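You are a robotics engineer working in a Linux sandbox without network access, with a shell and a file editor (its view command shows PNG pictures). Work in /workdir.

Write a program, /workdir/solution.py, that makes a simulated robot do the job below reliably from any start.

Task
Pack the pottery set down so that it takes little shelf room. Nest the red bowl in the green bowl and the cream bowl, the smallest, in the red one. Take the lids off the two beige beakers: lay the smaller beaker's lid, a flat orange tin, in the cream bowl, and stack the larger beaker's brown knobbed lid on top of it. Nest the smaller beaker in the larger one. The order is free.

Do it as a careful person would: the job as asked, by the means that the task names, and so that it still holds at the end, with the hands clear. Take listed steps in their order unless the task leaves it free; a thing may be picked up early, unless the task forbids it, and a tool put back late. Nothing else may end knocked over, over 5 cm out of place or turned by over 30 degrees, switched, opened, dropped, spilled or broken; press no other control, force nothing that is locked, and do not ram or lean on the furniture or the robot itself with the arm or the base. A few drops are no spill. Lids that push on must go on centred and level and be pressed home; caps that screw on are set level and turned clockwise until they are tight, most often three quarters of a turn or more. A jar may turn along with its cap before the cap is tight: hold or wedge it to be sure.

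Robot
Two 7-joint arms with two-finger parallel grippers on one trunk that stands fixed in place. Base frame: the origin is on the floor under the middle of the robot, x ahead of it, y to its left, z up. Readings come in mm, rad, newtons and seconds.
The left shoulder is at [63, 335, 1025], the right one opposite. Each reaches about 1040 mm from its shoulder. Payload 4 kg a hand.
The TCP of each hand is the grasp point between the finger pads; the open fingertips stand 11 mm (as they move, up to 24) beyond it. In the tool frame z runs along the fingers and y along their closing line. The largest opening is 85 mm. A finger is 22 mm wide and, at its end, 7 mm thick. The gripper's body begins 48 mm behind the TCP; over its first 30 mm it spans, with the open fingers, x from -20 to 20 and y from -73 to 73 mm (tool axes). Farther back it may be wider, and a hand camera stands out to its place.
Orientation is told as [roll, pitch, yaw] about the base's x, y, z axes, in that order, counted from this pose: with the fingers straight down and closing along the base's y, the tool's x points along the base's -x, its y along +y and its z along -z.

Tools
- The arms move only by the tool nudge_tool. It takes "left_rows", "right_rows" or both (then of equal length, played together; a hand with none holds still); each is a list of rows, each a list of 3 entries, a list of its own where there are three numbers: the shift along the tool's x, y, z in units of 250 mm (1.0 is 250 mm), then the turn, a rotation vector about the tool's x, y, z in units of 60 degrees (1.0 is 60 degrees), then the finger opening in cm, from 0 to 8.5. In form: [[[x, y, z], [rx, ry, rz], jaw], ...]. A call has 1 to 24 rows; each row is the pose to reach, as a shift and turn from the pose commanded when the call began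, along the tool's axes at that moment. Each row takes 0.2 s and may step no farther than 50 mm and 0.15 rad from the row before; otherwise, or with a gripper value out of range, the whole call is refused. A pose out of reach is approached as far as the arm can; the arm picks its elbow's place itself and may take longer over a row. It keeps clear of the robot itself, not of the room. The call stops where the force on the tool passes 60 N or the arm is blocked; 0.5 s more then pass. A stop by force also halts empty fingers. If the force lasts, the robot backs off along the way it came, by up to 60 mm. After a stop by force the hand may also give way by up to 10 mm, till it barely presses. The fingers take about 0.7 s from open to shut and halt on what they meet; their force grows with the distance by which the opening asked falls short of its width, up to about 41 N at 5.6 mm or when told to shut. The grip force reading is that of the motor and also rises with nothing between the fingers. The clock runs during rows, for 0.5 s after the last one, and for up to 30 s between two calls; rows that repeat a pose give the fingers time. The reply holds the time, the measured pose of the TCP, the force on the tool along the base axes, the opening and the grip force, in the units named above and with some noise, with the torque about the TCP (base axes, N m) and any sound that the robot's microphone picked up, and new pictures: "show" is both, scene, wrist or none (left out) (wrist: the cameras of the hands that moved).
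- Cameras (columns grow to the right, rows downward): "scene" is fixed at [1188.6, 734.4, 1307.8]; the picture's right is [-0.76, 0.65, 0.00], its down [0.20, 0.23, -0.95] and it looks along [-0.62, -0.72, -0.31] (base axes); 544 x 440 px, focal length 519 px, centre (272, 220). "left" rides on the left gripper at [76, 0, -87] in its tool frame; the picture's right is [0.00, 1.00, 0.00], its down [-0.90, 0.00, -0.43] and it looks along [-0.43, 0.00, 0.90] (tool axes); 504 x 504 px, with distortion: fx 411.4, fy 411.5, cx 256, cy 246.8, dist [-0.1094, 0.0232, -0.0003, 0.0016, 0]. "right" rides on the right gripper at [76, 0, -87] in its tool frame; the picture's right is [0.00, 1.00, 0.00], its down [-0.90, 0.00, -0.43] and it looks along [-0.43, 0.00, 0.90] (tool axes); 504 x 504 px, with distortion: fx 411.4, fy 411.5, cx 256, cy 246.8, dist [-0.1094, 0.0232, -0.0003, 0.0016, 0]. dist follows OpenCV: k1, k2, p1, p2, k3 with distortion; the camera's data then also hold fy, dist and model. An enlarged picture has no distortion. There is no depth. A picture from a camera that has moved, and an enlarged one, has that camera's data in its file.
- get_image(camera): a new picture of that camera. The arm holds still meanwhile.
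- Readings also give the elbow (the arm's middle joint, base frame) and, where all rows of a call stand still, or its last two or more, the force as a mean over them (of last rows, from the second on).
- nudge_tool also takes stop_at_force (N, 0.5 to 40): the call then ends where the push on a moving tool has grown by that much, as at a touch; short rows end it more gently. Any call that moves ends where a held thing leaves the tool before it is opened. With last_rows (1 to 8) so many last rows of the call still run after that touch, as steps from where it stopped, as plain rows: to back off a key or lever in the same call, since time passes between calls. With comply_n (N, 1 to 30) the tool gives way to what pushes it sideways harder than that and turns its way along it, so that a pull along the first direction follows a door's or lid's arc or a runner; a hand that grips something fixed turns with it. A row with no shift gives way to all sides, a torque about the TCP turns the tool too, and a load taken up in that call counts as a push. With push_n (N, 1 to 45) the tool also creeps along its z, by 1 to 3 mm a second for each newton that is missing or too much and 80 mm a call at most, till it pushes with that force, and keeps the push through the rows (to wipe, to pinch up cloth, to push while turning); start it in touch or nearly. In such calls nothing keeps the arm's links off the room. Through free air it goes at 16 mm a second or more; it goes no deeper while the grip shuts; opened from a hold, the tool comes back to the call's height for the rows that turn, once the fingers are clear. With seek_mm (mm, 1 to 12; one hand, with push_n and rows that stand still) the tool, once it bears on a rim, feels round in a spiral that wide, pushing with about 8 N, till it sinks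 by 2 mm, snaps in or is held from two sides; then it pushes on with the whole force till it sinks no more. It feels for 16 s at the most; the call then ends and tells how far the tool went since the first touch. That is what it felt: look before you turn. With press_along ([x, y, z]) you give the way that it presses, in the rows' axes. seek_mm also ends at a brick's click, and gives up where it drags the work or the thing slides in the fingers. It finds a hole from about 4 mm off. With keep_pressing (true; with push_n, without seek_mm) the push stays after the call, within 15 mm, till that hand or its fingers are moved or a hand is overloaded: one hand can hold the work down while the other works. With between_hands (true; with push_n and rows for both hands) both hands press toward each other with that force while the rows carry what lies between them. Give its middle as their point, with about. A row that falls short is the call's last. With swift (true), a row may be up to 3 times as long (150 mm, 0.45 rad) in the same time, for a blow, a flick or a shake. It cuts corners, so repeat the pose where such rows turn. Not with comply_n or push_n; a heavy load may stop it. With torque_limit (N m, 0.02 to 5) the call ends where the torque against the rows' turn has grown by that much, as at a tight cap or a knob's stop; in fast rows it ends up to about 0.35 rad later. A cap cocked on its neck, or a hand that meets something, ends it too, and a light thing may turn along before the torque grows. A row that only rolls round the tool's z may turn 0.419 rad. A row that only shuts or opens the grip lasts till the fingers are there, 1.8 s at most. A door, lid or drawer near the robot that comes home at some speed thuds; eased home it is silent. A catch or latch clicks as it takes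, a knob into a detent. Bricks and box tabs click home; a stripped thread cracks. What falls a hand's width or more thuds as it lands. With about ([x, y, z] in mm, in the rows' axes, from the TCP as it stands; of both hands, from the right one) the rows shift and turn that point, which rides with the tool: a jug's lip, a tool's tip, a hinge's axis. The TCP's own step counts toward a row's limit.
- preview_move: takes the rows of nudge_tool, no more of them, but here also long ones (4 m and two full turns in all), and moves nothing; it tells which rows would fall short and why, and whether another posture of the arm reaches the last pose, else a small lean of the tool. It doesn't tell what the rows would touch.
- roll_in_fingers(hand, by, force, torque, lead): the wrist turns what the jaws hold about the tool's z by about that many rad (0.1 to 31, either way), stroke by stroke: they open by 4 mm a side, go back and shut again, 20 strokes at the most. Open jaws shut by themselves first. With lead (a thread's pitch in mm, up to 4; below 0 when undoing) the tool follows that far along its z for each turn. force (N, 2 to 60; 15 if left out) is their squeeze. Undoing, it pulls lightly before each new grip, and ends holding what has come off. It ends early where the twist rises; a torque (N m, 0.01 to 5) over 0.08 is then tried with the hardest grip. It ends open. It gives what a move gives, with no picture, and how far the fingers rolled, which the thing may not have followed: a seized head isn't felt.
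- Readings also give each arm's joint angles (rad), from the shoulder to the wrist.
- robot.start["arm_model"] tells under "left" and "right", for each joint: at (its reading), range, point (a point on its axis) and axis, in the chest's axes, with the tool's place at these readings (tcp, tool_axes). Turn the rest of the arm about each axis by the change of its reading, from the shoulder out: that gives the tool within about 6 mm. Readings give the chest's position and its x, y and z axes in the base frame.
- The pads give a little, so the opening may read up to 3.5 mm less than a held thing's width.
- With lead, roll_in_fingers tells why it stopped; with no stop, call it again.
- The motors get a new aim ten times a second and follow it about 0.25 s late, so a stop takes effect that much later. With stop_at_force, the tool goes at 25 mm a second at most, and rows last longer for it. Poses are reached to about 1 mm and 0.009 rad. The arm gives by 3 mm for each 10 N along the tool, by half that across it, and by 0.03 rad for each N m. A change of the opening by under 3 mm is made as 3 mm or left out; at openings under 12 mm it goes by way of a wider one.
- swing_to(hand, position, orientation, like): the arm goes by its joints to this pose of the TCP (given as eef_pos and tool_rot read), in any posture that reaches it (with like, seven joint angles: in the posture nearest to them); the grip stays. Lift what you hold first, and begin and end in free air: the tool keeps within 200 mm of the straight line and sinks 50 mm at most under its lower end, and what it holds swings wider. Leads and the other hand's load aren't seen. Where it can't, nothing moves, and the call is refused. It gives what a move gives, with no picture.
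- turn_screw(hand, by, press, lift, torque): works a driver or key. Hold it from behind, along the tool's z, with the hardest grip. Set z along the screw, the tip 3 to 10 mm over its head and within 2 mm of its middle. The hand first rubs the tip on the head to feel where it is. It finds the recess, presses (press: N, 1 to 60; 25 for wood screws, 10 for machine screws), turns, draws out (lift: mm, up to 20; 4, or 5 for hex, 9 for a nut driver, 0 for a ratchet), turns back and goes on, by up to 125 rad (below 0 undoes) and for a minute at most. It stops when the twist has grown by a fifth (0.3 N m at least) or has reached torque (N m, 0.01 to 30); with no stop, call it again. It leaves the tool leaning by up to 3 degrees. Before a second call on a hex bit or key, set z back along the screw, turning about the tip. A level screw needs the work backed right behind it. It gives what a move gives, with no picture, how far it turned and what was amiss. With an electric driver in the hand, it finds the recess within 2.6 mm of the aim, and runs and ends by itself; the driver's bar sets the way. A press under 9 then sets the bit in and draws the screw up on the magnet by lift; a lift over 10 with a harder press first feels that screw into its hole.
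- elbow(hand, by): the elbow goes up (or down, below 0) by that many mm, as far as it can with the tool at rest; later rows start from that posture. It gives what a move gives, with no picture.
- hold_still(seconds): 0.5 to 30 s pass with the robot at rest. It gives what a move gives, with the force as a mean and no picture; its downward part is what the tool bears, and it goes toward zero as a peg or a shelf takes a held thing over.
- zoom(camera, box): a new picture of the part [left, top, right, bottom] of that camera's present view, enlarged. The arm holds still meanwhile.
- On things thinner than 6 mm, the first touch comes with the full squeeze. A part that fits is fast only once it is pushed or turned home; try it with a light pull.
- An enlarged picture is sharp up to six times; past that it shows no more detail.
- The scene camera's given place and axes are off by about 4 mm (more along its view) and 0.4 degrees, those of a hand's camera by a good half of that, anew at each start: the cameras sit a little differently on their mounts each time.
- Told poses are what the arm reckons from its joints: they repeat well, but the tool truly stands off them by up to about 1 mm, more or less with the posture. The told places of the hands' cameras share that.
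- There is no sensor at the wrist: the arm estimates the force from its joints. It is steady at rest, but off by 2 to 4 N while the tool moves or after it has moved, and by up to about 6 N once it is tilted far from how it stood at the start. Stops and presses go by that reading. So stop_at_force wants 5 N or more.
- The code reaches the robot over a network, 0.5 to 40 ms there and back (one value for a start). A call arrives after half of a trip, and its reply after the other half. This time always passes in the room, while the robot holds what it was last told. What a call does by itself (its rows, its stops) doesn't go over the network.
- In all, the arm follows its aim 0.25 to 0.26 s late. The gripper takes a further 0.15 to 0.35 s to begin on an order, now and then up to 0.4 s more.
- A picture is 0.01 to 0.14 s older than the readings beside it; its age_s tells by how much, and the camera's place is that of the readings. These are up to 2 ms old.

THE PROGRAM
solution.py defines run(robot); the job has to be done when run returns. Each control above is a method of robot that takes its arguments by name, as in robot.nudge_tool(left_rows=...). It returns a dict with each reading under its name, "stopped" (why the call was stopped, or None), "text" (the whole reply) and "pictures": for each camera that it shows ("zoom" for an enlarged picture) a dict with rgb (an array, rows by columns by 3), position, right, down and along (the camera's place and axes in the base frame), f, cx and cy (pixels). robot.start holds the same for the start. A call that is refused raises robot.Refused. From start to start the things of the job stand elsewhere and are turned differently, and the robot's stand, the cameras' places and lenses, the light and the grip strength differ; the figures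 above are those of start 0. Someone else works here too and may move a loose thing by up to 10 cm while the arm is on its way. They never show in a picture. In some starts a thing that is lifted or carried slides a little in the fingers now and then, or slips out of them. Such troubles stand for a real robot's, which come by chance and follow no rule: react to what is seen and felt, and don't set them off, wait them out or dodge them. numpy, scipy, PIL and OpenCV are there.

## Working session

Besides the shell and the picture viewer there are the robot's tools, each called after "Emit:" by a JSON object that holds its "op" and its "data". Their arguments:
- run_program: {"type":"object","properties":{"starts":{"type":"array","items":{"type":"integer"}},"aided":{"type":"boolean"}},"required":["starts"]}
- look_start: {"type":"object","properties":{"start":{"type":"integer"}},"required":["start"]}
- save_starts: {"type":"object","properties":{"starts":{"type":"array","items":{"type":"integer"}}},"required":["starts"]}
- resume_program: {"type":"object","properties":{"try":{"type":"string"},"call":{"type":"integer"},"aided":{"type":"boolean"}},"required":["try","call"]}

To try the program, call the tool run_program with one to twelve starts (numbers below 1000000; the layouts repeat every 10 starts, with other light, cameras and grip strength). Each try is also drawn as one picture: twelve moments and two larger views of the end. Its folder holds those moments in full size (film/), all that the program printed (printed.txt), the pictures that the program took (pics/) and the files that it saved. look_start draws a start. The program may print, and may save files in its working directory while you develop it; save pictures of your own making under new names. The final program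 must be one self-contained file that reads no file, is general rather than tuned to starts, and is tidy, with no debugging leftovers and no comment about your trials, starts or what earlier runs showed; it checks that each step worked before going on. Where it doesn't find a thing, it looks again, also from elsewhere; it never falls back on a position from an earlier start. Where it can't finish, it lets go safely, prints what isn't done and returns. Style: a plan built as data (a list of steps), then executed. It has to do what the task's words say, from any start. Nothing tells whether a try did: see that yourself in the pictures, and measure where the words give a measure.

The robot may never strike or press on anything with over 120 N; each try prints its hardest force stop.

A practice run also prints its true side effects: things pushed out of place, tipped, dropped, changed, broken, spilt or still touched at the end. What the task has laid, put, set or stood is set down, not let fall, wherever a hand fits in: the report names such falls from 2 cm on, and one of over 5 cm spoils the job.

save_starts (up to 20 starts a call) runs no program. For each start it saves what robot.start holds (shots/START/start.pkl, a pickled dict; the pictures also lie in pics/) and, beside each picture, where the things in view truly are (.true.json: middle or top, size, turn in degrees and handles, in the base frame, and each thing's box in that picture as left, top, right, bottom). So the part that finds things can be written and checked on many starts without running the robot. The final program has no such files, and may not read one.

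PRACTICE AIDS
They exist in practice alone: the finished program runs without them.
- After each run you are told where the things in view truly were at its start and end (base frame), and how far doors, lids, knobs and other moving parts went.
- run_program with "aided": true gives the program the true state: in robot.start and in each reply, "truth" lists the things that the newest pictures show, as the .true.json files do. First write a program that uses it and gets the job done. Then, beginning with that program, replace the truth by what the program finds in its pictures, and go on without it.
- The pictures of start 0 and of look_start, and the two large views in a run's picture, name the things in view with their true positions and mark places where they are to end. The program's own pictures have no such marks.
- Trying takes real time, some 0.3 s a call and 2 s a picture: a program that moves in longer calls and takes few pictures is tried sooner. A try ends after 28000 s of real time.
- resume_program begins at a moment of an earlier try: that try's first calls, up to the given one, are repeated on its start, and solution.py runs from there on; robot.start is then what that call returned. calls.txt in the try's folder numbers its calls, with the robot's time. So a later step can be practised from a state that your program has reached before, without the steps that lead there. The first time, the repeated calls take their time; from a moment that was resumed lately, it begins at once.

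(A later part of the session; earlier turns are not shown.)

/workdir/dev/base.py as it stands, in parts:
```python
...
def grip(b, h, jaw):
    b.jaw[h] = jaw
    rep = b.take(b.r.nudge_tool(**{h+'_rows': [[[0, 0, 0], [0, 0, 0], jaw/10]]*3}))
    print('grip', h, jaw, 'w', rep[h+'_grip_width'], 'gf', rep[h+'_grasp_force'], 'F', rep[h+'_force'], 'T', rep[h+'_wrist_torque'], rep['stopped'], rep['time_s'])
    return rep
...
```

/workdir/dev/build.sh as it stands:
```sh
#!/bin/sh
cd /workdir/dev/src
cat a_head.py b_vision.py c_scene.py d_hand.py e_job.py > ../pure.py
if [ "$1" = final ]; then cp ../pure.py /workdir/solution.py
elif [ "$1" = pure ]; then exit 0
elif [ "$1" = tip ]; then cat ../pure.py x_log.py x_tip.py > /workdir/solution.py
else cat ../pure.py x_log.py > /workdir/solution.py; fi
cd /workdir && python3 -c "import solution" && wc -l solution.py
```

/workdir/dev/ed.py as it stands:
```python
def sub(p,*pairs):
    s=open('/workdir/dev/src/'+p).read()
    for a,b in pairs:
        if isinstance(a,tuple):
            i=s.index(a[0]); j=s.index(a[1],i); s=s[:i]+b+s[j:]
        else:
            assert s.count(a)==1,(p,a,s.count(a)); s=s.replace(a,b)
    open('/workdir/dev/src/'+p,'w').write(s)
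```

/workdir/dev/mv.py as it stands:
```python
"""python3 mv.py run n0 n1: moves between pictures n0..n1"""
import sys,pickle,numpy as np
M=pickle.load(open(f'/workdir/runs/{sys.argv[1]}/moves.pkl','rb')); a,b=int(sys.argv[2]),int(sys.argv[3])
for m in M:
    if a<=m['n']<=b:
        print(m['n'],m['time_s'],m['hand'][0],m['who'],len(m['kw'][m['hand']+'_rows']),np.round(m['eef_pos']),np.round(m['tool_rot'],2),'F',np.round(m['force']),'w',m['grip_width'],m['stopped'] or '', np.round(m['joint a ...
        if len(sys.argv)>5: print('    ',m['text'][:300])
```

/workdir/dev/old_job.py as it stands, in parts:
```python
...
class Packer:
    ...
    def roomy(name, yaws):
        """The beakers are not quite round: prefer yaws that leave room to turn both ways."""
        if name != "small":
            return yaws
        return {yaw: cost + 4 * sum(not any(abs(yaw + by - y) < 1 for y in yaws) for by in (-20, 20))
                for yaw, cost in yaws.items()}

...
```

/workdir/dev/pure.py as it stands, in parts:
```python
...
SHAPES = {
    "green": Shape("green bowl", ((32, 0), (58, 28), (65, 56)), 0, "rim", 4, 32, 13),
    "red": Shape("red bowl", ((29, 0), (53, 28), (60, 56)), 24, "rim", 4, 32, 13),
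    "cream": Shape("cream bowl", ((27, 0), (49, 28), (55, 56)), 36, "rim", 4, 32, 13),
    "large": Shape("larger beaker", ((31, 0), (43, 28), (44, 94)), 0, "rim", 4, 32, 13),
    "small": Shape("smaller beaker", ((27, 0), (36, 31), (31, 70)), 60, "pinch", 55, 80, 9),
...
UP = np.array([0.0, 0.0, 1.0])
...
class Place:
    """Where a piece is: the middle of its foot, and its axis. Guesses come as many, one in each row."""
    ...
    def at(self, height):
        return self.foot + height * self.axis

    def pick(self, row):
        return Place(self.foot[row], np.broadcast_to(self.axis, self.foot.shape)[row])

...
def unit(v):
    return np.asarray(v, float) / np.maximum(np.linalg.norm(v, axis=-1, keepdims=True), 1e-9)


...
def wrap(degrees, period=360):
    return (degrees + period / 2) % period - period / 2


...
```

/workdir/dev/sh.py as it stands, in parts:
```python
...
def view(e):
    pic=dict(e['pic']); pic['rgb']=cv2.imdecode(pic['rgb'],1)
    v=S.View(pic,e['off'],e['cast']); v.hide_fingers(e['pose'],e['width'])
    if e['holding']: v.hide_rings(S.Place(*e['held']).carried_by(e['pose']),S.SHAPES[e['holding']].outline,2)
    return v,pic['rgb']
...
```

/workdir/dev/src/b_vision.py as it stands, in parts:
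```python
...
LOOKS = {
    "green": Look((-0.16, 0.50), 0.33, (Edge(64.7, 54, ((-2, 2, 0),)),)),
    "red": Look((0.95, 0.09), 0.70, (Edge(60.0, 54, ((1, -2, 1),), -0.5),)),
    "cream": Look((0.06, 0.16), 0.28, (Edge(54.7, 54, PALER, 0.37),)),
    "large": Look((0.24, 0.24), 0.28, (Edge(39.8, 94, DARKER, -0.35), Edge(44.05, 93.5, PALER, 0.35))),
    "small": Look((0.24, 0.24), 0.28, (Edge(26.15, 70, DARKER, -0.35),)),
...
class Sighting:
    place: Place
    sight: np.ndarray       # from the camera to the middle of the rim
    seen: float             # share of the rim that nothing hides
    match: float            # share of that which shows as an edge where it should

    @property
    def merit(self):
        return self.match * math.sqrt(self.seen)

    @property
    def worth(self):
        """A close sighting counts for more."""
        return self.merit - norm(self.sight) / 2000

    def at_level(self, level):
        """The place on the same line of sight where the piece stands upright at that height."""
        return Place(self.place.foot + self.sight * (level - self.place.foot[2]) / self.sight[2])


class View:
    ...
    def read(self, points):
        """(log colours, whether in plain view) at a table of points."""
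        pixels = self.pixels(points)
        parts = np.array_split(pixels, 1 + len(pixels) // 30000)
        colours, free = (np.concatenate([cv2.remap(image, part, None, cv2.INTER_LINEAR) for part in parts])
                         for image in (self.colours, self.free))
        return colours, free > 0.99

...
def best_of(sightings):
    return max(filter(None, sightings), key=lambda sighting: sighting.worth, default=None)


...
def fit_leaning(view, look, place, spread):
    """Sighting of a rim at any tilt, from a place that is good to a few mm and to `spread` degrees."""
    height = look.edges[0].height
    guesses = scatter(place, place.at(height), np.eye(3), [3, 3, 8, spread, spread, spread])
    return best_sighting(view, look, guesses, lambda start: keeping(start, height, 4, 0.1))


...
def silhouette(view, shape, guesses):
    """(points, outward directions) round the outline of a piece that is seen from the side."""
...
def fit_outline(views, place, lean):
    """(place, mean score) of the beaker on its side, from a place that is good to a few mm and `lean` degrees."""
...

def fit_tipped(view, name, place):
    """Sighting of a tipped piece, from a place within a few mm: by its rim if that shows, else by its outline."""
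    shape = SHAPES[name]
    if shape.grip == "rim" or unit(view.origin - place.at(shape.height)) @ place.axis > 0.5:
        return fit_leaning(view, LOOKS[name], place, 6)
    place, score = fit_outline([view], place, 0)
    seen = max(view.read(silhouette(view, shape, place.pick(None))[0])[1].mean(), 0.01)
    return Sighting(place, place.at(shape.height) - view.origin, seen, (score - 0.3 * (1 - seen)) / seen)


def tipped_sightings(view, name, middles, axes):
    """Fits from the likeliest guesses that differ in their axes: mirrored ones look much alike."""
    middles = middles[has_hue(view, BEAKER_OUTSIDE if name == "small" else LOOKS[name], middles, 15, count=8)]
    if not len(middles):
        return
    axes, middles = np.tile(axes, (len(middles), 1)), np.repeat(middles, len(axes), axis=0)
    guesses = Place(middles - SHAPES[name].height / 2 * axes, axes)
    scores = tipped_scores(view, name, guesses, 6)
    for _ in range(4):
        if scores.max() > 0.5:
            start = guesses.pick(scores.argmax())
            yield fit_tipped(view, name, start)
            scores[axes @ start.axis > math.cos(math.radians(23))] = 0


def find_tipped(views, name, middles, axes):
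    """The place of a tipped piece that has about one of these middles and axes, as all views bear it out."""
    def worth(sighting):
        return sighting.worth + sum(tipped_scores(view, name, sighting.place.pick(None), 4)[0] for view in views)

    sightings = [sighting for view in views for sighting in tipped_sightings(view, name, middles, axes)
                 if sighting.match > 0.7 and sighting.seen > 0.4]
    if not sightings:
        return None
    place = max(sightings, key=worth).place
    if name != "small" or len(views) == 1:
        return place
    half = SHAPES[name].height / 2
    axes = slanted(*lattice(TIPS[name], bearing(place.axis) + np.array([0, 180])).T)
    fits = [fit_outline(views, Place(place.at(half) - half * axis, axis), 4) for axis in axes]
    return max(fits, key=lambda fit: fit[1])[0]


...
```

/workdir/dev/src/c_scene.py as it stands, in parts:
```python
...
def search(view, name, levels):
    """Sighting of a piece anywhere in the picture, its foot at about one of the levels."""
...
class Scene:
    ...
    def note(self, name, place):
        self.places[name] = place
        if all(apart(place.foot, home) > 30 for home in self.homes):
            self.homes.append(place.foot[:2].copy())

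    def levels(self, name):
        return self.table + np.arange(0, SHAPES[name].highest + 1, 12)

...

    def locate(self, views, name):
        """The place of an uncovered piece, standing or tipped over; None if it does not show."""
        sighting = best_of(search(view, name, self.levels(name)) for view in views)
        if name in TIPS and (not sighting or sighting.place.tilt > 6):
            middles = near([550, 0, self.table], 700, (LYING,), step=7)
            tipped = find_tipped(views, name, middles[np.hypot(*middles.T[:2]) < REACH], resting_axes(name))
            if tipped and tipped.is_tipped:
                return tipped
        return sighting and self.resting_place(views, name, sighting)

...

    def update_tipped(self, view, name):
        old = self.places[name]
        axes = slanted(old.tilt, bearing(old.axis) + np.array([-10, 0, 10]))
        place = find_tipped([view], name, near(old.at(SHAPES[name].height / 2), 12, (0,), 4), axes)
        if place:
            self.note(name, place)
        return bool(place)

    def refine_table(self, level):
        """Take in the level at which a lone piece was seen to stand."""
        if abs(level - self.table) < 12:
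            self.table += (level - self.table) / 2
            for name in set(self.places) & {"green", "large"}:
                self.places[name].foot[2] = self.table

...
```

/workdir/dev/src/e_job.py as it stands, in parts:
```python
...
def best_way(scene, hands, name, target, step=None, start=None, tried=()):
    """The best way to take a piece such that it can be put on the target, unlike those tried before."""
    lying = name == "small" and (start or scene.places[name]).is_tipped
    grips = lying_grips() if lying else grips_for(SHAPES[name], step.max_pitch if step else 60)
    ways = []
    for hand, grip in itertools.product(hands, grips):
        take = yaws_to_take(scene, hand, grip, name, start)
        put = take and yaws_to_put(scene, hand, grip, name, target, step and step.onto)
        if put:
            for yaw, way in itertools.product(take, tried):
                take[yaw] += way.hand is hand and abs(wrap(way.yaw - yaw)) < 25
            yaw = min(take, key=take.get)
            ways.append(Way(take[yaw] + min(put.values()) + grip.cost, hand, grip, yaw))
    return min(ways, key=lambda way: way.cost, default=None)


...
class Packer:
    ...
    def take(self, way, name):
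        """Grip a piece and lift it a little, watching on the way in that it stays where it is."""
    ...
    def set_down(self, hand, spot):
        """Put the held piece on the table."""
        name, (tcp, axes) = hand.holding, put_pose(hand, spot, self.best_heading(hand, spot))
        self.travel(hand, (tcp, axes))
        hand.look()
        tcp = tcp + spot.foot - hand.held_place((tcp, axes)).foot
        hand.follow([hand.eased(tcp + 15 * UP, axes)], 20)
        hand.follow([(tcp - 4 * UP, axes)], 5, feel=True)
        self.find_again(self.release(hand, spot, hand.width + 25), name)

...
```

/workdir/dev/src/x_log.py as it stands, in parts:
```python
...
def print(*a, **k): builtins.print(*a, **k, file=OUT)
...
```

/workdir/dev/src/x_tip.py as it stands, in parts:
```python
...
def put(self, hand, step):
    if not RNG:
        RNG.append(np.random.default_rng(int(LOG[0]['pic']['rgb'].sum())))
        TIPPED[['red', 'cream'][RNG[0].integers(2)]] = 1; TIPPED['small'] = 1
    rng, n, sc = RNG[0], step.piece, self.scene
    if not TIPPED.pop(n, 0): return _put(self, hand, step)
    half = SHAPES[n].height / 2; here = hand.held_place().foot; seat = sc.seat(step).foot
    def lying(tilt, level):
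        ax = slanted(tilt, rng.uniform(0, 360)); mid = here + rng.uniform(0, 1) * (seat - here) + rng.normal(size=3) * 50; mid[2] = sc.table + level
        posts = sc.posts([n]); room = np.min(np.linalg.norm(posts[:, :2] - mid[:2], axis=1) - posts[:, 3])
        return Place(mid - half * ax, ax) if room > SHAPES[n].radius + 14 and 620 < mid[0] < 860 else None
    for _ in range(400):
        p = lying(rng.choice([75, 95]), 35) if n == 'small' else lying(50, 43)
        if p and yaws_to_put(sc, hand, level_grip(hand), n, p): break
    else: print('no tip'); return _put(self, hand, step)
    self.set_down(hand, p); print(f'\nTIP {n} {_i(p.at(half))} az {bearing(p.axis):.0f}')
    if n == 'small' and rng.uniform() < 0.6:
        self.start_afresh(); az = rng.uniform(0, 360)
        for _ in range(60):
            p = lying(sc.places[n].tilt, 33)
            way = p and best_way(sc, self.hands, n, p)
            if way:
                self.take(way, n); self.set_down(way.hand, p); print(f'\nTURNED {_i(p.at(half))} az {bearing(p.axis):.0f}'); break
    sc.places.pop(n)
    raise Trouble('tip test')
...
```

View /tmp/m.png

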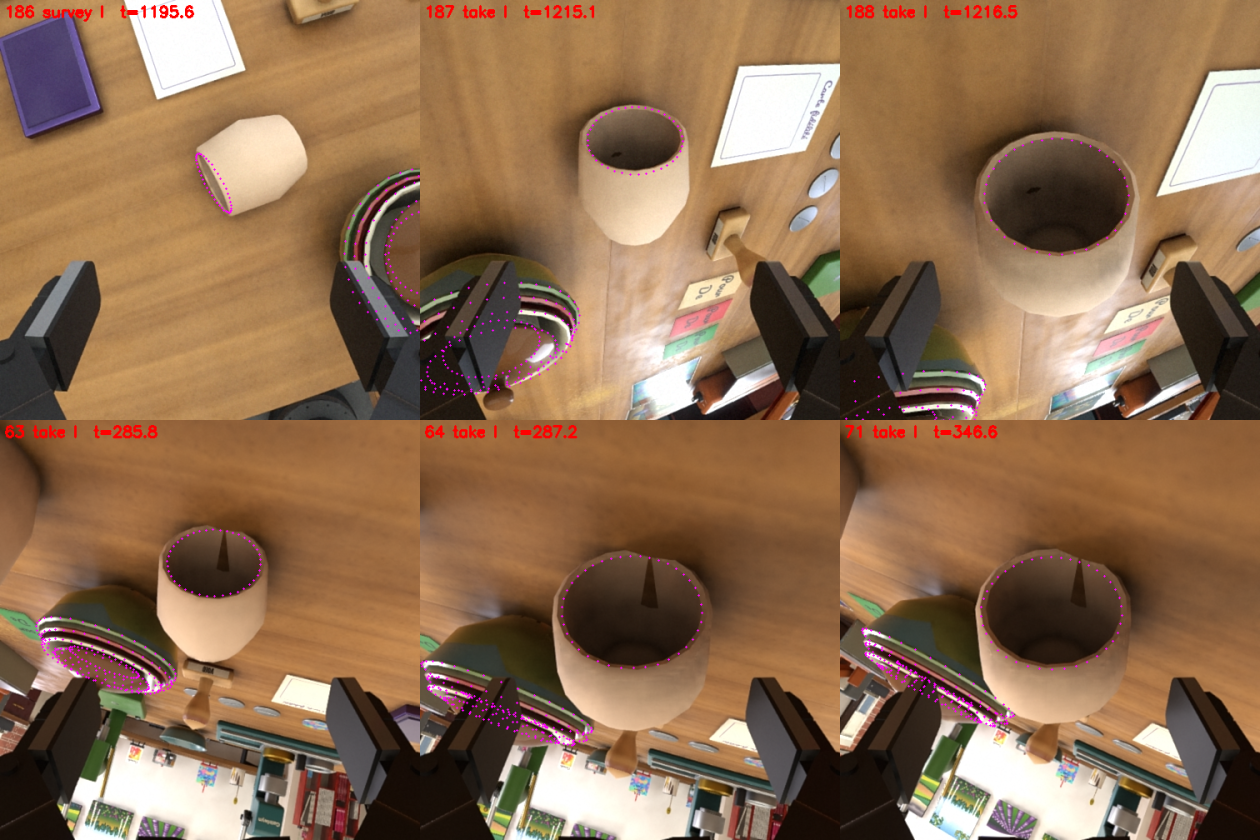

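```bash
cd /workdir/dev; python3 mv.py 026_start125 55 58 | cut -c1-220 | tail -14; python3 sh.py 026_start125 55 56 57
```

```text
55 213.2 l set_jaw<take<take<advance 3 [940.  23. 930.] [-0.    0.88  2.8 ] F [-0. -1. -2.] w 57.0  
55 214.8 l follow<shift<take<take 2 [940.  23. 944.] [0.   0.88 2.8 ] F [ 1. -1. -4.] w 56.7  
56 220.7 l follow<travel<set_down<put 22 [ 651. -170.  994.] [ 0.54 -0.71 -1.74] F [ 0.  1. -1.] w 54.9  
57 222.5 l follow<set_down<put<advance 6 [ 653. -165.  902.] [ 0.56 -0.72 -1.75] F [-1.  4.  4.] w 54.2  
57 223.8 l follow<set_down<put<advance 5 [ 652. -166.  897.] [ 0.55 -0.71 -1.75] F [-1.  3.  1.] w 54.2 stopped in row 4 (left hand): the force on the tool changed by as much as was asked; the commanded pose now lies on 
57 225.3 l set_jaw<let_go<release<set_down 3 [ 651. -167.  897.] [ 0.54 -0.71 -1.75] F [ 1.  2. -0.] w 79.4  
57 226.4 l follow<shift<release<set_down 3 [ 647. -159.  918.] [ 0.54 -0.71 -1.75] F [-1.  2. -0.] w 79.4  
57 227.7 l follow<shift<release<set_down 4 [ 616. -111.  981.] [ 0.54 -0.7  -1.74] F [0. 2. 2.] w 85.0  
58 229.2 l follow<shift<free_hands<start_afresh 4 [ 603.  -92. 1026.] [ 0.54 -0.7  -1.74] F [-0. -1. -1.] w 85.0  
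58 233.5 l follow<travel<survey<start_afresh 19 [ 585.  452. 1280.] [0.   0.63 3.14] F [-1.  1. -2.] w 85.0  
55 take [940.  23. 944.] {'red': [795, -78, 884], 'green': [795, -77, 878], 'cream': [795, -78, 890], 'tin': [795, -78, 895], 'lid': [795, -79, 930], 'small': [950, 20, 899], 'large': [727, -297, 897]}
56 set_down [ 651. -170.  994.] {'red': [795, -78, 884], 'green': [795, -77, 878], 'cream': [795, -78, 890], 'tin': [795, -78, 895], 'lid': [795, -79, 930], 'small': [667, -207, 968], 'large': [727, -297, 897]}
57 release [ 616. -111.  981.] {'red': [795, -78, 884], 'green': [795, -77, 878], 'cream': [795, -78, 890], 'tin': [795, -78, 895], 'lid': [795, -79, 930], 'small': [7398, -246615, -60004], 'large': [727, -297, 897]}
```

View /tmp/m.png

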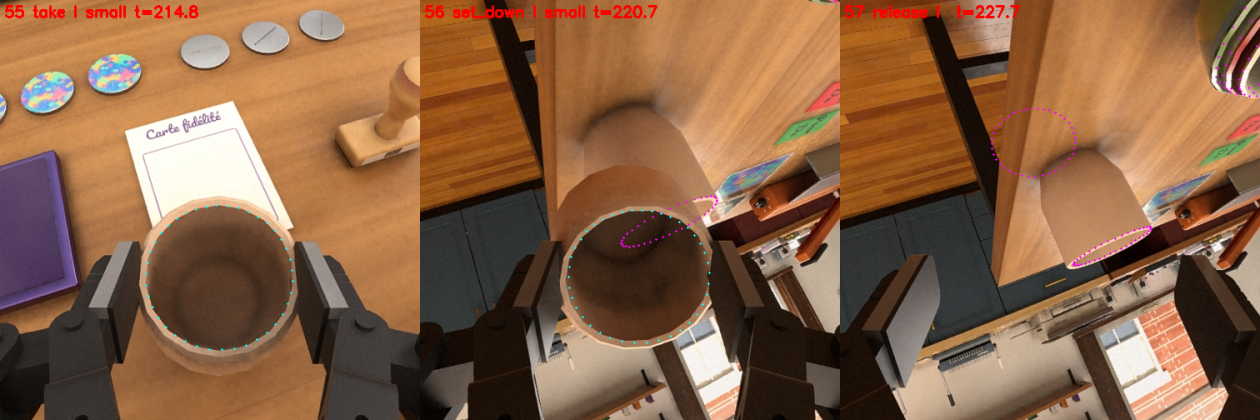

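```bash
cd /workdir/dev; python3 mv.py 026_start121 25 27 | cut -c1-220 | head -8; cat > /tmp/e8.py <<'E'
import sys; sys.path.insert(0,'/workdir/dev')
from ed import sub
sub('c_scene.py',(('    def update_tipped','    def refine_table'),'''    def update_tipped(self, view, name):
        sighting = fit_tipped(view, name, self.places[name])
        if sighting.is_plain:
            self.note(name, sighting.place)
        return sighting.is_plain

'''),('''        sighting = best_of(search(view, name, self.levels(name)) for view in views)
''','''        sightings = filter(None, (search(view, name, self.levels(name)) for view in views))
        sighting = best_of(s for s in sightings if name != "small" or not self.is_larger_beaker(s))
'''),('''    def locate(self''','''    def is_larger_beaker(self, sighting):
        """Whether what looks like the mouth of the smaller beaker is that of the larger one, farther off."""
        small, large = (LOOKS[name].edges[0] for name in ("small", "large"))
        level = sighting.place.at(small.height)[2] + (large.radius / small.radius - 1) * sighting.sight[2]
        return abs(level - self.table - large.height) < 20

    def locate(self'''))
sub('b_vision.py',('''    @property
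    def worth(self):''','''    @property
    def is_plain(self):
        return self.match > 0.7 and self.seen > 0.4

    @property
    def worth(self):'''),('''axes)
                 if sighting.match > 0.7 and sighting.seen > 0.4]''','''axes)
                 if sighting.is_plain]'''),('''    if name != "small" or len(views) == 1:''','''    if name != "small":'''))
sub('e_job.py',('tcp + 15 * UP, axes)], 20)','tcp + 25 * UP, axes)], 20)'))
E
python3 /tmp/e8.py; ./build.sh pure; time python3 t3.py 023_start76 024_start103 024_start110 025 026 | sed 's/ s[0-9]*:[^ ]*//g'
```

```text
25 135.1 l follow<take<take<advance 4 [757. 379. 923.] [-0.04 -0.78 -0.95] F [-2.  0.  2.] w 32.0  
26 136.9 l set_jaw<take<take<advance 3 [757. 379. 924.] [-0.04 -0.78 -0.95] F [-2.  0.  3.] w 8.3  
26 137.8 l follow<shift<take<take 2 [757. 379. 937.] [-0.04 -0.78 -0.95] F [-1. -1. -0.] w 8.3  
27 139.7 l follow<travel<set_down<advance 15 [725. 297. 954.] [ 0.07 -0.47 -1.46] F [-1. -1.  0.] w 0.0 stopped in row 6 (left hand): the held thing left the tool; the commanded pose is now the measured one 
27 141.0 l follow<shift<free_hands<start_afresh 4 [ 721.  310. 1006.] [ 0.07 -0.47 -1.46] F [-2.  0.  1.] w 0.0  
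27 146.0 l follow<travel<survey<start_afresh 22 [ 583.  454. 1280.] [-0.    0.63  3.14] F [-1. -0. -0.] w 85.3  
023/76 small true 97 ref 97 az 150 err [-0.  1. -0.] |
024/103 small true 97 ref 96 az -106 err [ 2. -2. -0.] |
024/110 cream true 51 ref 50 az -142 err [ 0.  1. -1.] | t34:LOST t47:2mm1 t60:1mm1 t61:2mm15 t74:1mm0 t87:1mm1 t92:LOST t97:LOST t102:1mm2
025/103 small true 84 ref 86 az -148 err [ 2. -1. -1.] | t76:2mm0 t77:1mm0 t93:2mm0 t94:2mm0 t100:2mm1 t101:2mm2 t107:2mm0 t108:1mm1 t124:2mm1
025/110 small true 97 ref 98 az -168 err [ 2.  1. -0.] | t65:5mm1 t66:1mm2 t72:5mm1 t73:1mm2 t79:5mm1 t80:1mm2 t86:2mm0 t87:1mm1 t88:4mm2
026/120 small true 97 ref 98 az -179 err [ 1.  1. -1.] | r57:10mm3 t63:5mm1 t64:2mm2 t70:7mm0 t71:1mm2 t76:1mm3 t82:10mm2 t83:1mm2 t88:1mm2
026/121 cream true 51 ref 50 az 107 err [-1.  1. -2.] | r17:1mm1 t23:0mm2 t24:1mm1 t25:2mm1
026/122 cream true 51 ref 50 az 166 err [-1.  1. -2.] | r17:1mm1 t23:2mm1 t24:1mm1 t25:2mm0
026/122 small true 84 ref 78 az 138 err [ 1.  2. -2.] | r58:2mm4 t64:1mm6 t65:2mm6 t66:2mm6
026/123 small true 97 ref 88 az -149 err [-1.  1. -1.] | r65:9mm13 t71:4mm0 t72:2mm1 t73:LOST
026/124 cream true 51 ref 49 az 137 err [-2.  2. -3.] | r17:3mm3 t23:2mm3 t24:2mm1 t25:3mm1
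026/124 small true 84 ref 82 az 64 err [ 0.  1. -2.] | r58:1mm1 t64:2mm1 t65:1mm1 t66:1mm1
026/124 small true 84 ref 80 az 99 err [-2.  2. -1.] | r69:2mm3 t75:3mm4 t76:3mm4 t82:3mm4 t83:3mm4 t89:3mm4 t90:3mm4 t96:3mm4 t97:3mm4
026_start125 small [   7398. -246615.  -60004.] tilt 97 NOREF []
real	1m6.057s
user	1m52.734s
sys	0m2.143s
```

```bash
cd /workdir/dev; cat > /tmp/e9.py <<'E'
import sys; sys.path.insert(0,'/workdir/dev')
from ed import sub
sub('b_vision.py',('''    if shape.grip == "rim" or unit(view.origin - place.at(shape.height)) @ place.axis > 0.5:''','''    if shape.grip == "rim":'''),
('by its rim if that shows, else by its outline','a bowl by its rim, a beaker by its outline'))
E
python3 /tmp/e9.py; ./build.sh pure; time python3 t3.py 023_start76 024_start103 025 026 | grep small
```

```text
023/76 small true 97 ref 97 az 150 err [-0.  1. -0.] | s47:1mm8 s49:FLIP s53:3mm13 s56:FLIP
024/103 small true 97 ref 96 az -106 err [ 2. -2. -0.] | s48:2mm8 s49:2mm3 s50:3mm12 s55:3mm22
025/103 small true 84 ref 86 az -148 err [ 2. -1. -1.] | s47:3mm4 s49:6mm3 s50:1mm14 s52:4mm7 s54:5mm4 s55:3mm2 s57:1mm4 s59:6mm5 s60:2mm1 s62:3mm7 t76:2mm0 t77:1mm0 t93:2mm0 t94:2mm0 t100:2mm1 t101:2mm2 t107:2mm0 t108:1mm1 t124:2mm1
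025/110 small true 97 ref 98 az -168 err [ 2.  1. -0.] | s62:FLIP s63:2mm17 s64:2mm1 s69:FLIP s70:2mm16 s71:2mm2 s76:FLIP s77:2mm17 s78:2mm13 s83:FLIP t65:1mm1 t66:2mm1 t72:1mm1 t73:3mm1 t79:2mm2 t80:3mm1 t86:2mm0 t87:1mm1 t88:4mm2
026/120 small true 97 ref 98 az -179 err [ 1.  1. -1.] | s59:3mm10 s60:1mm4 s61:3mm9 s62:1mm14 s66:3mm9 s67:2mm7 s68:2mm8 s69:1mm14 s73:4mm9 s75:2mm9 r57:3mm1 t63:2mm1 t64:2mm4 t70:3mm2 t71:4mm1 t76:1mm3 t82:2mm2 t83:4mm1 t88:1mm2
026/122 small true 84 ref 78 az 138 err [ 1.  2. -2.] | s60:2mm5 s62:2mm4 s63:2mm2 r58:4mm7 t64:3mm1 t65:3mm1 t66:LOST
026/123 small true 97 ref 88 az -149 err [-1.  1. -1.] | s67:3mm5 s68:3mm10 s69:2mm6 s70:2mm3 r65:7mm1 t71:4mm0 t72:2mm1 t73:LOST
026/124 small true 84 ref 82 az 64 err [ 0.  1. -2.] | s61:4mm8 s62:2mm9 s63:2mm7 r58:2mm0 t64:2mm1 t65:2mm1 t66:3mm1
026/124 small true 84 ref 80 az 99 err [-2.  2. -1.] | s71:3mm4 s73:3mm6 s74:1mm4 s78:5mm2 s80:2mm2 s81:3mm5 s85:3mm9 s87:3mm2 s88:2mm4 s92:4mm13 r69:2mm3 t75:2mm1 t76:LOST t82:2mm0 t83:LOST t89:2mm2 t90:LOST t96:2mm2 t97:LOST
026_start125 small [   7398. -246615.  -60004.] tilt 97 NOREF []
real	1m0.989s
user	1m46.517s
sys	0m1.369s
```

```bash
cd /workdir/dev; cat > /tmp/e10.py <<'E'
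import sys; sys.path.insert(0,'/workdir/dev')
from ed import sub
sub('b_vision.py',(('def fit_tipped','def tipped_sightings'),'''def fit_tipped(view, name, place):
    """Sighting of a tipped piece, from a place within a few mm: of the beaker by its outline, else by the rim."""
    if name == "small":
        lying, score = fit_outline([view], place, 0)
        seen = max(view.read(silhouette(view, SHAPES[name], lying.pick(None))[0])[1].mean(), 0.01)
        sighting = Sighting(lying, lying.foot - view.origin, seen, (score - 0.3 * (1 - seen)) / seen)
        if sighting.is_plain or unit(sighting.sight) @ lying.axis > -0.3:
            return sighting
    return fit_leaning(view, LOOKS[name], place, 6)


'''))
sub('e_job.py',('''                take[yaw] += way.hand is hand and abs(wrap(way.yaw - yaw)) < 25
''','''                if way.hand is hand and abs(wrap(way.yaw - yaw)) < 25:
                    take[yaw] += 2 if lying and np.allclose(way.grip.axes, grip.axes) else 1
'''))
sub('x_tip.py',("self.set_down(hand, p); print(f'\\nTIP","self.set_down(hand, Place(p.foot + (8 if n == 'small' else 0) * UP, p.axis)); print(f'\\nTIP"),
("lying(rng.choice([75, 95]), 35) if","lying(rng.choice([65, 75]), 38) if"),("lying(50, 43)","lying(58, 46)"))
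E
python3 /tmp/e10.py; ./build.sh pure; time python3 t3.py 025 026 | grep small| sed 's/ s[0-9]*:[^ ]*//g'; ./build.sh tip
```

```text
025/103 small true 84 ref 86 az -148 err [ 2. -1. -1.] | t76:2mm0 t77:1mm0 t93:2mm0 t94:2mm0 t100:2mm1 t101:2mm2 t107:2mm0 t108:1mm1 t124:2mm1
025/110 small true 97 ref 98 az -168 err [ 2.  1. -0.] | t65:1mm1 t66:2mm1 t72:1mm1 t73:3mm1 t79:2mm2 t80:3mm1 t86:2mm0 t87:1mm1 t88:4mm2
026/120 small true 97 ref 98 az -179 err [ 1.  1. -1.] | r57:3mm1 t63:2mm1 t64:2mm4 t70:3mm2 t71:4mm1 t76:1mm3 t82:2mm2 t83:4mm1 t88:1mm2
026/122 small true 84 ref 78 az 138 err [ 1.  2. -2.] | r58:4mm7 t64:3mm1 t65:3mm1 t66:2mm6
026/123 small true 97 ref 88 az -149 err [-1.  1. -1.] | r65:7mm1 t71:4mm0 t72:2mm1 t73:LOST
026/124 small true 84 ref 82 az 64 err [ 0.  1. -2.] | r58:2mm0 t64:2mm1 t65:2mm1 t66:3mm1
026/124 small true 84 ref 80 az 99 err [-2.  2. -1.] | r69:2mm3 t75:2mm1 t76:3mm4 t82:2mm0 t83:3mm4 t89:2mm2 t90:3mm4 t96:2mm2 t97:3mm4
026_start125 small [   7398. -246615.  -60004.] tilt 97 NOREF []
1655 solution.py
real	0m52.826s
user	1m29.682s
sys	0m1.256s
```

Emit:
{"op": "run_program", "data": {"starts": [126,127,128,129,130,131,134,135], "aided": true}}

```text
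start 126: the program ran to its end; ended at 321 s after 211 calls; force stops 0; side effects: none; picture: runs/027_start126/film.png
truly, at the start (base frame, mm): stoneware bowl middle [715.0, 110.0, 878.0], turned 2.0 degrees; stoneware bowl middle [832.0, -76.0, 878.0], turned 81.0 degrees; stoneware bowl middle [836.0, 282.0, 878.0], turned -179.0 degrees; tin of encaustic wax middle [881.0, 73.0, 935.0], turned 100.0 degrees; teapot lid middle [683.0, -234.0, 964.0], turned -4.0 degrees; bisque beaker middle [881.0, 73.0, 885.0], turned 100.0 degrees; bisque beaker middle [683.0, -234.0, 897.0], turned -4.0 degrees
truly, at the end (base frame, mm): stoneware bowl middle [832.0, -79.0, 884.0], turned -11.0 degrees; stoneware bowl middle [832.0, -79.0, 878.0], turned 79.0 degrees; stoneware bowl middle [832.0, -79.0, 890.0], turned 123.0 degrees; tin of encaustic wax middle [832.0, -79.0, 895.0], turned 89.0 degrees; teapot lid middle [833.0, -79.0, 930.0], turned 5.0 degrees; bisque beaker middle [682.0, -233.0, 892.0], turned -170.0 degrees; bisque beaker middle [682.0, -234.0, 897.0], turned 0.0 degrees
red:r15 cream:l35  #17 release cream d -1,-10,-31 tilt 0 err -1,1,0

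TIP cream 833,254,896 az 69
Looking again: tip test.
cream:l35  #29 check cream 2,0,8 done False
cream:r20 tin:l40 lid:r30 small:l35 Looking again: the smaller beaker slipped out of the fingers.
[halt tilt 94/97 az -169 p45] small:l7  #61 take small d 6,-5,0 tilt 94 err 3,-1,1
 #62 take small d -10,9,6 tilt 99 err -6,2,3
 #63 take small d 6,-4,-21 tilt 82 err 0,0,-7
small:r15 The set is packed.

start 127: the program ran to its end; ended at 564 s after 322 calls; force stops 0; side effects: none; picture: runs/027_start127/film.png
truly, at the start (base frame, mm): stoneware bowl middle [785.0, 176.0, 878.0], turned 132.0 degrees; stoneware bowl middle [694.0, -32.0, 878.0], turned 159.0 degrees; stoneware bowl middle [805.0, 525.0, 878.0], turned 69.0 degrees; tin of encaustic wax middle [895.0, -20.0, 935.0], turned 19.0 degrees; teapot lid middle [678.0, -212.0, 964.0], turned -91.0 degrees; bisque beaker middle [895.0, -20.0, 885.0], turned 19.0 degrees; bisque beaker middle [678.0, -212.0, 897.0], turned -91.0 degrees
truly, at the end (base frame, mm): stoneware bowl middle [687.0, -32.0, 884.0], turned 156.0 degrees; stoneware bowl middle [687.0, -32.0, 878.0], turned 161.0 degrees; stoneware bowl middle [687.0, -32.0, 890.0], turned 18.0 degrees; tin of encaustic wax middle [687.0, -32.0, 895.0], turned 28.0 degrees; teapot lid middle [687.0, -32.0, 930.0], turned -78.0 degrees; bisque beaker middle [676.0, -213.0, 892.0], turned 30.0 degrees; bisque beaker middle [676.0, -213.0, 897.0], turned -92.0 degrees
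red:l0  #9 release red NOT FOUND
Looking again: the red bowl is not where it was.
red:l0  #21 check red 0,0,9 done False
red:r0 cream:l0  #35 check cream 1,1,5 done False
cream:l0 tin:r40 lid:r10 small:r40  #63 release small d -107,-68,14 tilt 2 err -123,-18,50

TIP small 857,-73,888 az -82
small:r58  #69 take small d 0,0,0 tilt 98 err 1,-1,0
 #70 take small d -1,0,0 tilt 98 err 0,-2,-1
 #71 take small d 0,1,-1 tilt 98 err -1,-1,-1
 #72 held small NOT FOUND
 #73 held small NOT FOUND
 #74 release small d -5,16,0 tilt 98 err 1,0,3

TURNED 792,-166,883 az -159
Looking again: tip test.
[turn tilt  ... : the smaller beaker is not where it was.
[halt tilt 90/97 az -132 p45] small:r7  #101 take small d -2,2,1 tilt 90 err 0,-1,1
 #102 take small d 0,-6,8 tilt 100 err -1,-4,3
 #103 take small d 4,-4,15 tilt 114 err 3,-4,10
small:r30 The set is packed.

start 128: the program ran to its end; ended at 428 s after 258 calls; force stops 0; side effects: none; picture: runs/027_start128/film.png
truly, at the start (base frame, mm): stoneware bowl middle [701.0, 50.0, 878.0], turned -2.0 degrees; stoneware bowl middle [827.0, -124.0, 878.0], turned -25.0 degrees; stoneware bowl middle [763.0, 309.0, 878.0], turned 166.0 degrees; tin of encaustic wax middle [883.0, 176.0, 935.0], turned 82.0 degrees; teapot lid middle [832.0, -299.0, 964.0], turned 75.0 degrees; bisque beaker middle [883.0, 176.0, 885.0], turned 82.0 degrees; bisque beaker middle [832.0, -299.0, 897.0], turned 75.0 degrees
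truly, at the end (base frame, mm): stoneware bowl middle [831.0, -131.0, 884.0], turned -115.0 degrees; stoneware bowl middle [831.0, -131.0, 878.0], turned -24.0 degrees; stoneware bowl middle [831.0, -131.0, 890.0], turned -163.0 degrees; tin of encaustic wax middle [831.0, -131.0, 895.0], turned 70.0 degrees; teapot lid middle [831.0, -131.0, 930.0], turned 88.0 degrees; bisque beaker middle [832.0, -298.0, 891.0], turned 63.0 degrees; bisque beaker middle [832.0, -298.0, 897.0], turned 74.0 degrees
red:r0 Looking again: the red bowl slipped out of the fingers.
[halt tilt 34/35 az 142 p14] red:l0  #13 take red d -3,-1,0 tilt 34 err -1,0,-1
 #14 take red d 0,1,0 tilt 34 err -1,1,-1
 #15 take red d 1,1,1 tilt 35 err 0,1,-1
red:r0 cream:l40  #32 release cream d 0,-14,-31 tilt 1 err -1,-1,0

TIP cream 781,219,896 az 75
Looking again: tip test.
cream:r35 tin:l45 lid:r25 small:r55  #66 release small d 27,-81,4 tilt 2 err 25,-30,47

TIP small 759,-242,888 az -72
Looking again: tip test.
[turn tilt 96/97 az -82 p90] small:r40  #72 take small d -1,0,0 tilt 96 err 2,-1,1
 #73 take small d -1,0,0 ti ... #77 release small d -6,16,0 tilt 96 err 2,0,-1
[halt tilt 96/84 az -133 p75] small:l3  #78 take small d -5,2,-2 tilt 96 err 0,0,-2
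 #79 take small d -1,-3,1 tilt 86 err -1,-3,4
 #80 take small d 1,0,0 tilt 86 err -1,-3,4
small:r25 The set is packed.

start 129: the program ran to its end; ended at 367 s after 230 calls; force stops 0; side effects: none; picture: runs/027_start129/film.png
truly, at the start (base frame, mm): stoneware bowl middle [653.0, 132.0, 878.0], turned 26.0 degrees; stoneware bowl middle [765.0, -187.0, 878.0], turned 78.0 degrees; stoneware bowl middle [776.0, 336.0, 878.0], turned -122.0 degrees; tin of encaustic wax middle [850.0, -29.0, 935.0], turned 89.0 degrees; teapot lid middle [820.0, -371.0, 964.0], turned -140.0 degrees; bisque beaker middle [850.0, -29.0, 885.0], turned 89.0 degrees; bisque beaker middle [820.0, -371.0, 897.0], turned -140.0 degrees
truly, at the end (base frame, mm): stoneware bowl middle [765.0, -187.0, 884.0], turned -10.0 degrees; stoneware bowl middle [765.0, -187.0, 878.0], turned 78.0 degrees; stoneware bowl middle [765.0, -187.0, 890.0], turned -56.0 degrees; tin of encaustic wax middle [765.0, -187.0, 895.0], turned 86.0 degrees; teapot lid middle [766.0, -188.0, 930.0], turned -124.0 degrees; bisque beaker middle [819.0, -367.0, 891.0], turned 86.0 degrees; bisque beaker middle [819.0, -368.0, 897.0], turned -142.0 degrees
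red:r0 cream:l35  #17 release cream d 7,-5,-31 tilt 0 err 0,-2,1

TIP cream 789,306,897 az 128
Looking again: tip test.
cream:l35  #25 held cream NOT FOUND
tin:r35 lid:r20 small:r35  #51 release small d -14,-3,-8 tilt 83 err -1,0,2

TIP small 820,-33,889 az 139
small:r7  #57 take small d -1,-5,1 tilt 77 err 0,-3,0
 #58 take small d 1,4,5 tilt 84 err 0,0,1
 #59 take small d -1,-1,1 tilt 85 err 0,0,1
 #62 release small d 7,-3,1 tilt 77 err 9,-15,4

TURNED 829,-82,884 az 124
Looking again: tip test.
[halt tilt 99/97 az 124 p60] small:r2  #68 take small d 2,-4,-1 tilt 99 err 2,-3,1
 #69 take small d -1,3,0 tilt 97 err 0,0,2
 #70 take small d 0,0,-1 tilt 97 err 0,0,1
small:r20 The set is packed.

start 130: the program ran to its end; ended at 471 s after 294 calls; force stops 0; side effects: none; picture: runs/027_start130/film.png
truly, at the start (base frame, mm): stoneware bowl middle [641.0, 11.0, 878.0], turned 156.0 degrees; stoneware bowl middle [809.0, -210.0, 878.0], turned -13.0 degrees; stoneware bowl middle [689.0, 364.0, 878.0], turned 147.0 degrees; tin of encaustic wax middle [846.0, -31.0, 935.0], turned 38.0 degrees; teapot lid middle [656.0, -272.0, 964.0], turned -64.0 degrees; bisque beaker middle [846.0, -31.0, 885.0], turned 38.0 degrees; bisque beaker middle [656.0, -272.0, 897.0], turned -64.0 degrees
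truly, at the end (base frame, mm): stoneware bowl middle [804.0, -206.0, 884.0], turned 166.0 degrees; stoneware bowl middle [804.0, -206.0, 878.0], turned -17.0 degrees; stoneware bowl middle [804.0, -206.0, 890.0], turned -60.0 degrees; tin of encaustic wax middle [804.0, -206.0, 895.0], turned 23.0 degrees; teapot lid middle [803.0, -205.0, 930.0], turned -60.0 degrees; bisque beaker middle [654.0, -275.0, 892.0], turned -57.0 degrees; bisque beaker middle [655.0, -274.0, 897.0], turned -66.0 degrees
red:r0  #5 take red d 12,-56,0 tilt 0 err 0,-1,0
Looking again: the red bowl has moved.
red:r0  #17 check red 1,0,10 done False
red:r0 cream:l45  #29 release cream d 11,-10,-31 tilt 0 err 1,0,0

TIP cream 739,-41,895 az -173
Looking again: tip test.
cream:r0  #41 check cream 0,1,10 done False
cream:r0 tin:r35  #48 take tin d 15,1,0 tilt 0 err -1,0,1
lid:r20 small:r35  #69 release small d -11,0,11 tilt 99 err 2,9,5

TIP small 742,-13,888 az -87
small:l8  #75 take small d 2,0,0 tilt 81 err 2,0,-2
 #76 take small d -1,0,0 tilt 81 err 1,0,-2
 #77 take small NOT FOUND
 #80 release small d 0,-2,0 ti ... 0,0,0 tilt 82 err 1,-1,-2
 #93 take small d 0,3,0 tilt 82 err 1,1,-2
 #94 take small d -1,-2,1 tilt 83 err 0,0,-2
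small:r25  #102 held small d 19,2,-5 tilt 14 err 9,1,-6 w 56.0
 #103 held small d -16,-2,9 tilt 14 err 0,-1,0 w 56.0
The set is packed.

start 131: the program ran to its end; ended at 376 s after 239 calls; force stops 0; side effects: none; picture: runs/027_start131/film.png
truly, at the start (base frame, mm): stoneware bowl middle [678.0, 171.0, 878.0], turned -109.0 degrees; stoneware bowl middle [799.0, -67.0, 878.0], turned 66.0 degrees; stoneware bowl middle [787.0, 482.0, 878.0], turned 137.0 degrees; tin of encaustic wax middle [861.0, 103.0, 935.0], turned -103.0 degrees; teapot lid middle [805.0, -236.0, 964.0], turned -94.0 degrees; bisque beaker middle [861.0, 103.0, 885.0], turned -103.0 degrees; bisque beaker middle [805.0, -236.0, 897.0], turned -94.0 degrees
truly, at the end (base frame, mm): stoneware bowl middle [799.0, -72.0, 884.0], turned -125.0 degrees; stoneware bowl middle [799.0, -71.0, 878.0], turned 58.0 degrees; stoneware bowl middle [799.0, -72.0, 890.0], turned -125.0 degrees; tin of encaustic wax middle [799.0, -72.0, 895.0], turned -114.0 degrees; teapot lid middle [798.0, -73.0, 930.0], turned -82.0 degrees; bisque beaker middle [802.0, -238.0, 892.0], turned 87.0 degrees; bisque beaker middle [802.0, -238.0, 897.0], turned -95.0 degrees
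red:r0 cream:l30  #17 release cream d 12,4,-31 tilt 0 err 1,0,0

TIP cream 745,242,895 az -179
Looking again: tip test.
cream:l30  #29 check cream 1,0,8 done False
cream:r0 tin:l35 lid:r25 small:r45  #57 release small d -1,5,-8 tilt 83 err -1,-1,0

TIP small 833,147,887 az 149
Looking again: tip test.
 #61 survey table 848.8249022270911 missing set() bad {'small': '-65,51,30'}
small:l55  #62 take small NOT FOUND
Looking again: the smaller beaker is not where it was.
[halt tilt 78/84 az 151 p45] small:l27  #68 take small d 0,0,0 tilt 78 err -1,0,-1
 #69 take small d -1,0,0 tilt 78 err -1,1,-1
 #70 take small d 1,0,-2 tilt 78 err -1,0,-2
 #71 held small NOT FOUND
 #72 held small NOT FOUND
small:r25 The set is packed.

start 134: the program ran to its end; ended at 454 s after 281 calls; force stops 0; side effects: none; picture: runs/027_start134/film.png
truly, at the start (base frame, mm): stoneware bowl middle [791.0, 299.0, 878.0], turned 8.0 degrees; stoneware bowl middle [736.0, -68.0, 878.0], turned -97.0 degrees; stoneware bowl middle [798.0, 518.0, 878.0], turned -52.0 degrees; tin of encaustic wax middle [884.0, -12.0, 935.0], turned 89.0 degrees; teapot lid middle [656.0, -439.0, 964.0], turned -71.0 degrees; bisque beaker middle [884.0, -12.0, 885.0], turned 89.0 degrees; bisque beaker middle [656.0, -439.0, 897.0], turned -71.0 degrees
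truly, at the end (base frame, mm): stoneware bowl middle [734.0, -66.0, 884.0], turned 132.0 degrees; stoneware bowl middle [734.0, -66.0, 878.0], turned -89.0 degrees; stoneware bowl middle [734.0, -66.0, 890.0], turned -94.0 degrees; tin of encaustic wax middle [734.0, -66.0, 896.0], turned 90.0 degrees; teapot lid middle [735.0, -65.0, 930.0], turned -39.0 degrees; bisque beaker middle [656.0, -439.0, 891.0], turned 113.0 degrees; bisque beaker middle [656.0, -439.0, 897.0], turned -71.0 degrees
red:l0  #5 take red d -59,-32,-1 tilt 1 err 1,1,0
Looking again: the red bowl has moved.
red:l0  #15 release red NOT FOUND
Looking again: the red bowl is not where it was.
red:l5  #23 held red d -2,5,-4 tilt 2 err 3,6,-3 w 3.6
 #27 check red 0,0,9 done False
red:r0  #33 check red -1,-1,8 done False
red:r0 cream:l0 tin:r40 lid:r15 small:r40  #69 release small d -16,-11,3 tilt 98 err -3,-2,5

TIP small 800,-215,888 az -135
small:r23  #75 take small d 0,0,0 tilt 98 err -2,1,0
 #76 take small d 1,-1,0 tilt 98 err -1,0,0
 #77 take small d 0,1,0 tilt 98 err 0,1,0
 #78 held small NOT FOUND
 #79 held  ... NED 649,-245,883 az -104
Looking again: tip test.
[halt tilt 98/97 az -103 p75] small:r3  #86 take small d 3,-1,0 tilt 98 err 1,-1,1
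 #87 take small d -1,0,0 tilt 98 err 0,0,1
 #88 take small d -2,-2,3 tilt 98 err -1,-3,3
small:r5 The set is packed.

start 135: the program ran to its end; ended at 355 s after 232 calls; force stops 0; side effects: none; picture: runs/027_start135/film.png
truly, at the start (base frame, mm): stoneware bowl middle [777.0, 125.0, 878.0], turned -15.0 degrees; stoneware bowl middle [797.0, -77.0, 878.0], turned 18.0 degrees; stoneware bowl middle [724.0, 441.0, 878.0], turned 61.0 degrees; tin of encaustic wax middle [950.0, 20.0, 935.0], turned -90.0 degrees; teapot lid middle [727.0, -297.0, 964.0], turned 163.0 degrees; bisque beaker middle [950.0, 20.0, 885.0], turned -90.0 degrees; bisque beaker middle [727.0, -297.0, 897.0], turned 163.0 degrees
truly, at the end (base frame, mm): stoneware bowl middle [797.0, -82.0, 884.0], turned -37.0 degrees; stoneware bowl middle [797.0, -83.0, 878.0], turned 10.0 degrees; stoneware bowl middle [797.0, -82.0, 890.0], turned -35.0 degrees; tin of encaustic wax middle [797.0, -82.0, 896.0], turned -102.0 degrees; teapot lid middle [797.0, -83.0, 931.0], turned 179.0 degrees; bisque beaker middle [726.0, -295.0, 892.0], turned -30.0 degrees; bisque beaker middle [726.0, -295.0, 897.0], turned 163.0 degrees
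red:r20 cream:l30  #17 release cream d 2,13,-30 tilt 1 err 1,2,0

TIP cream 730,107,895 az -106
Looking again: tip test.
cream:r20  #29 check cream 0,1,8 done False
cream:r0 tin:l55 lid:r20 small:l50  #56 held small d 11,5,0 tilt 77 err 11,3,-2 w 56.7
 #57 release small NOT FOUND
Looking again: the smaller beaker is not where it was.
[turn tilt 88/97 az -173 p75] small:r58  #63 take small d 2,-1,1 tilt 88 err 1,0,1
 #64 take small d 0,0,-1 tilt 88 err 2,0,0
 #65 take small NOT FOUND
 #66 held small NOT FOUND
 #67 held small NOT FOUND
 #68 release small d 3,-3,1 tilt 88 err 2,2,1
[halt tilt 88/97 az -134 p60] small:r37  #69 take small d -1,0,0 tilt 88 err 2,2,1
 #70 take small d 1,4,1 tilt 88 err 4,5,2
 #71 take small NOT FOUND
small:r20 The set is packed.
```

```bash
cd /workdir/dev; tail -n +17 ../runs/027_start127/all.txt | cut -c1-120; python3 sh.py 027_start131 58 61 62 | cut -c1-60; cp /tmp/m.png /tmp/m1.png;  python3 sh.py 027_start127 63 102 103 | cut -c1-60; python3 -c "
import cv2,numpy as np
cv2.imwrite('/tmp/m.png',np.vstack([cv2.imread('/tmp/m1.png'),cv2.imread('/tmp/m.png')]))"
```

```text
[turn tilt 97/97 az -155 p90] small:l40  #80 take small d 1,2,0 tilt 97 err 1,0,1
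 #81 take small d 0,1,0 tilt 97 err 1,1,1
 #82 take small d 0,0,-1 tilt 97 err 1,1,0
 #83 held small NOT FOUND
 #84 held small NOT FOUND
 #85 release small d 2,-2,0 tilt 97 err 1,0,0
[halt tilt 97/97 az -128 p45] small:r7  #86 take small d 3,0,-2 tilt 97 err 3,2,-1
 #87 take small d -7,-2,11 tilt 105 err -2,-1,5
 #88 take small d 6,5,-16 tilt 89 err 4,4,-1
Looking again: the smaller beaker has moved.
[halt tilt 91/97 az -133 p45] small:r7  #94 take small d -1,3,1 tilt 91 err 1,0,0
 #95 take small NOT FOUND
Looking again: the smaller beaker is not where it was.
[halt tilt 90/97 az -132 p45] small:r7  #101 take small d -2,2,1 tilt 90 err 0,-1,1
 #102 take small d 0,-6,8 tilt 100 err -1,-4,3
 #103 take small d 4,-4,15 tilt 114 err 3,-4,10
small:r30 The set is packed.
58 survey [ 577.  453. 1281.] {'red': [799, -72, 884], 'gree
61 survey [ 583. -164. 1279.] {'red': [799, -72, 884], 'gree
62 take [ 665.  225. 1017.] {'red': [799, -72, 884], 'green'
63 release [ 828. -163. 1009.] {'red': [687, -32, 884], 'gre
102 take [866. -46. 911.] {'red': [687, -32, 884], 'green': 
103 take [891. -34. 887.] {'red': [687, -32, 884], 'green': 
```

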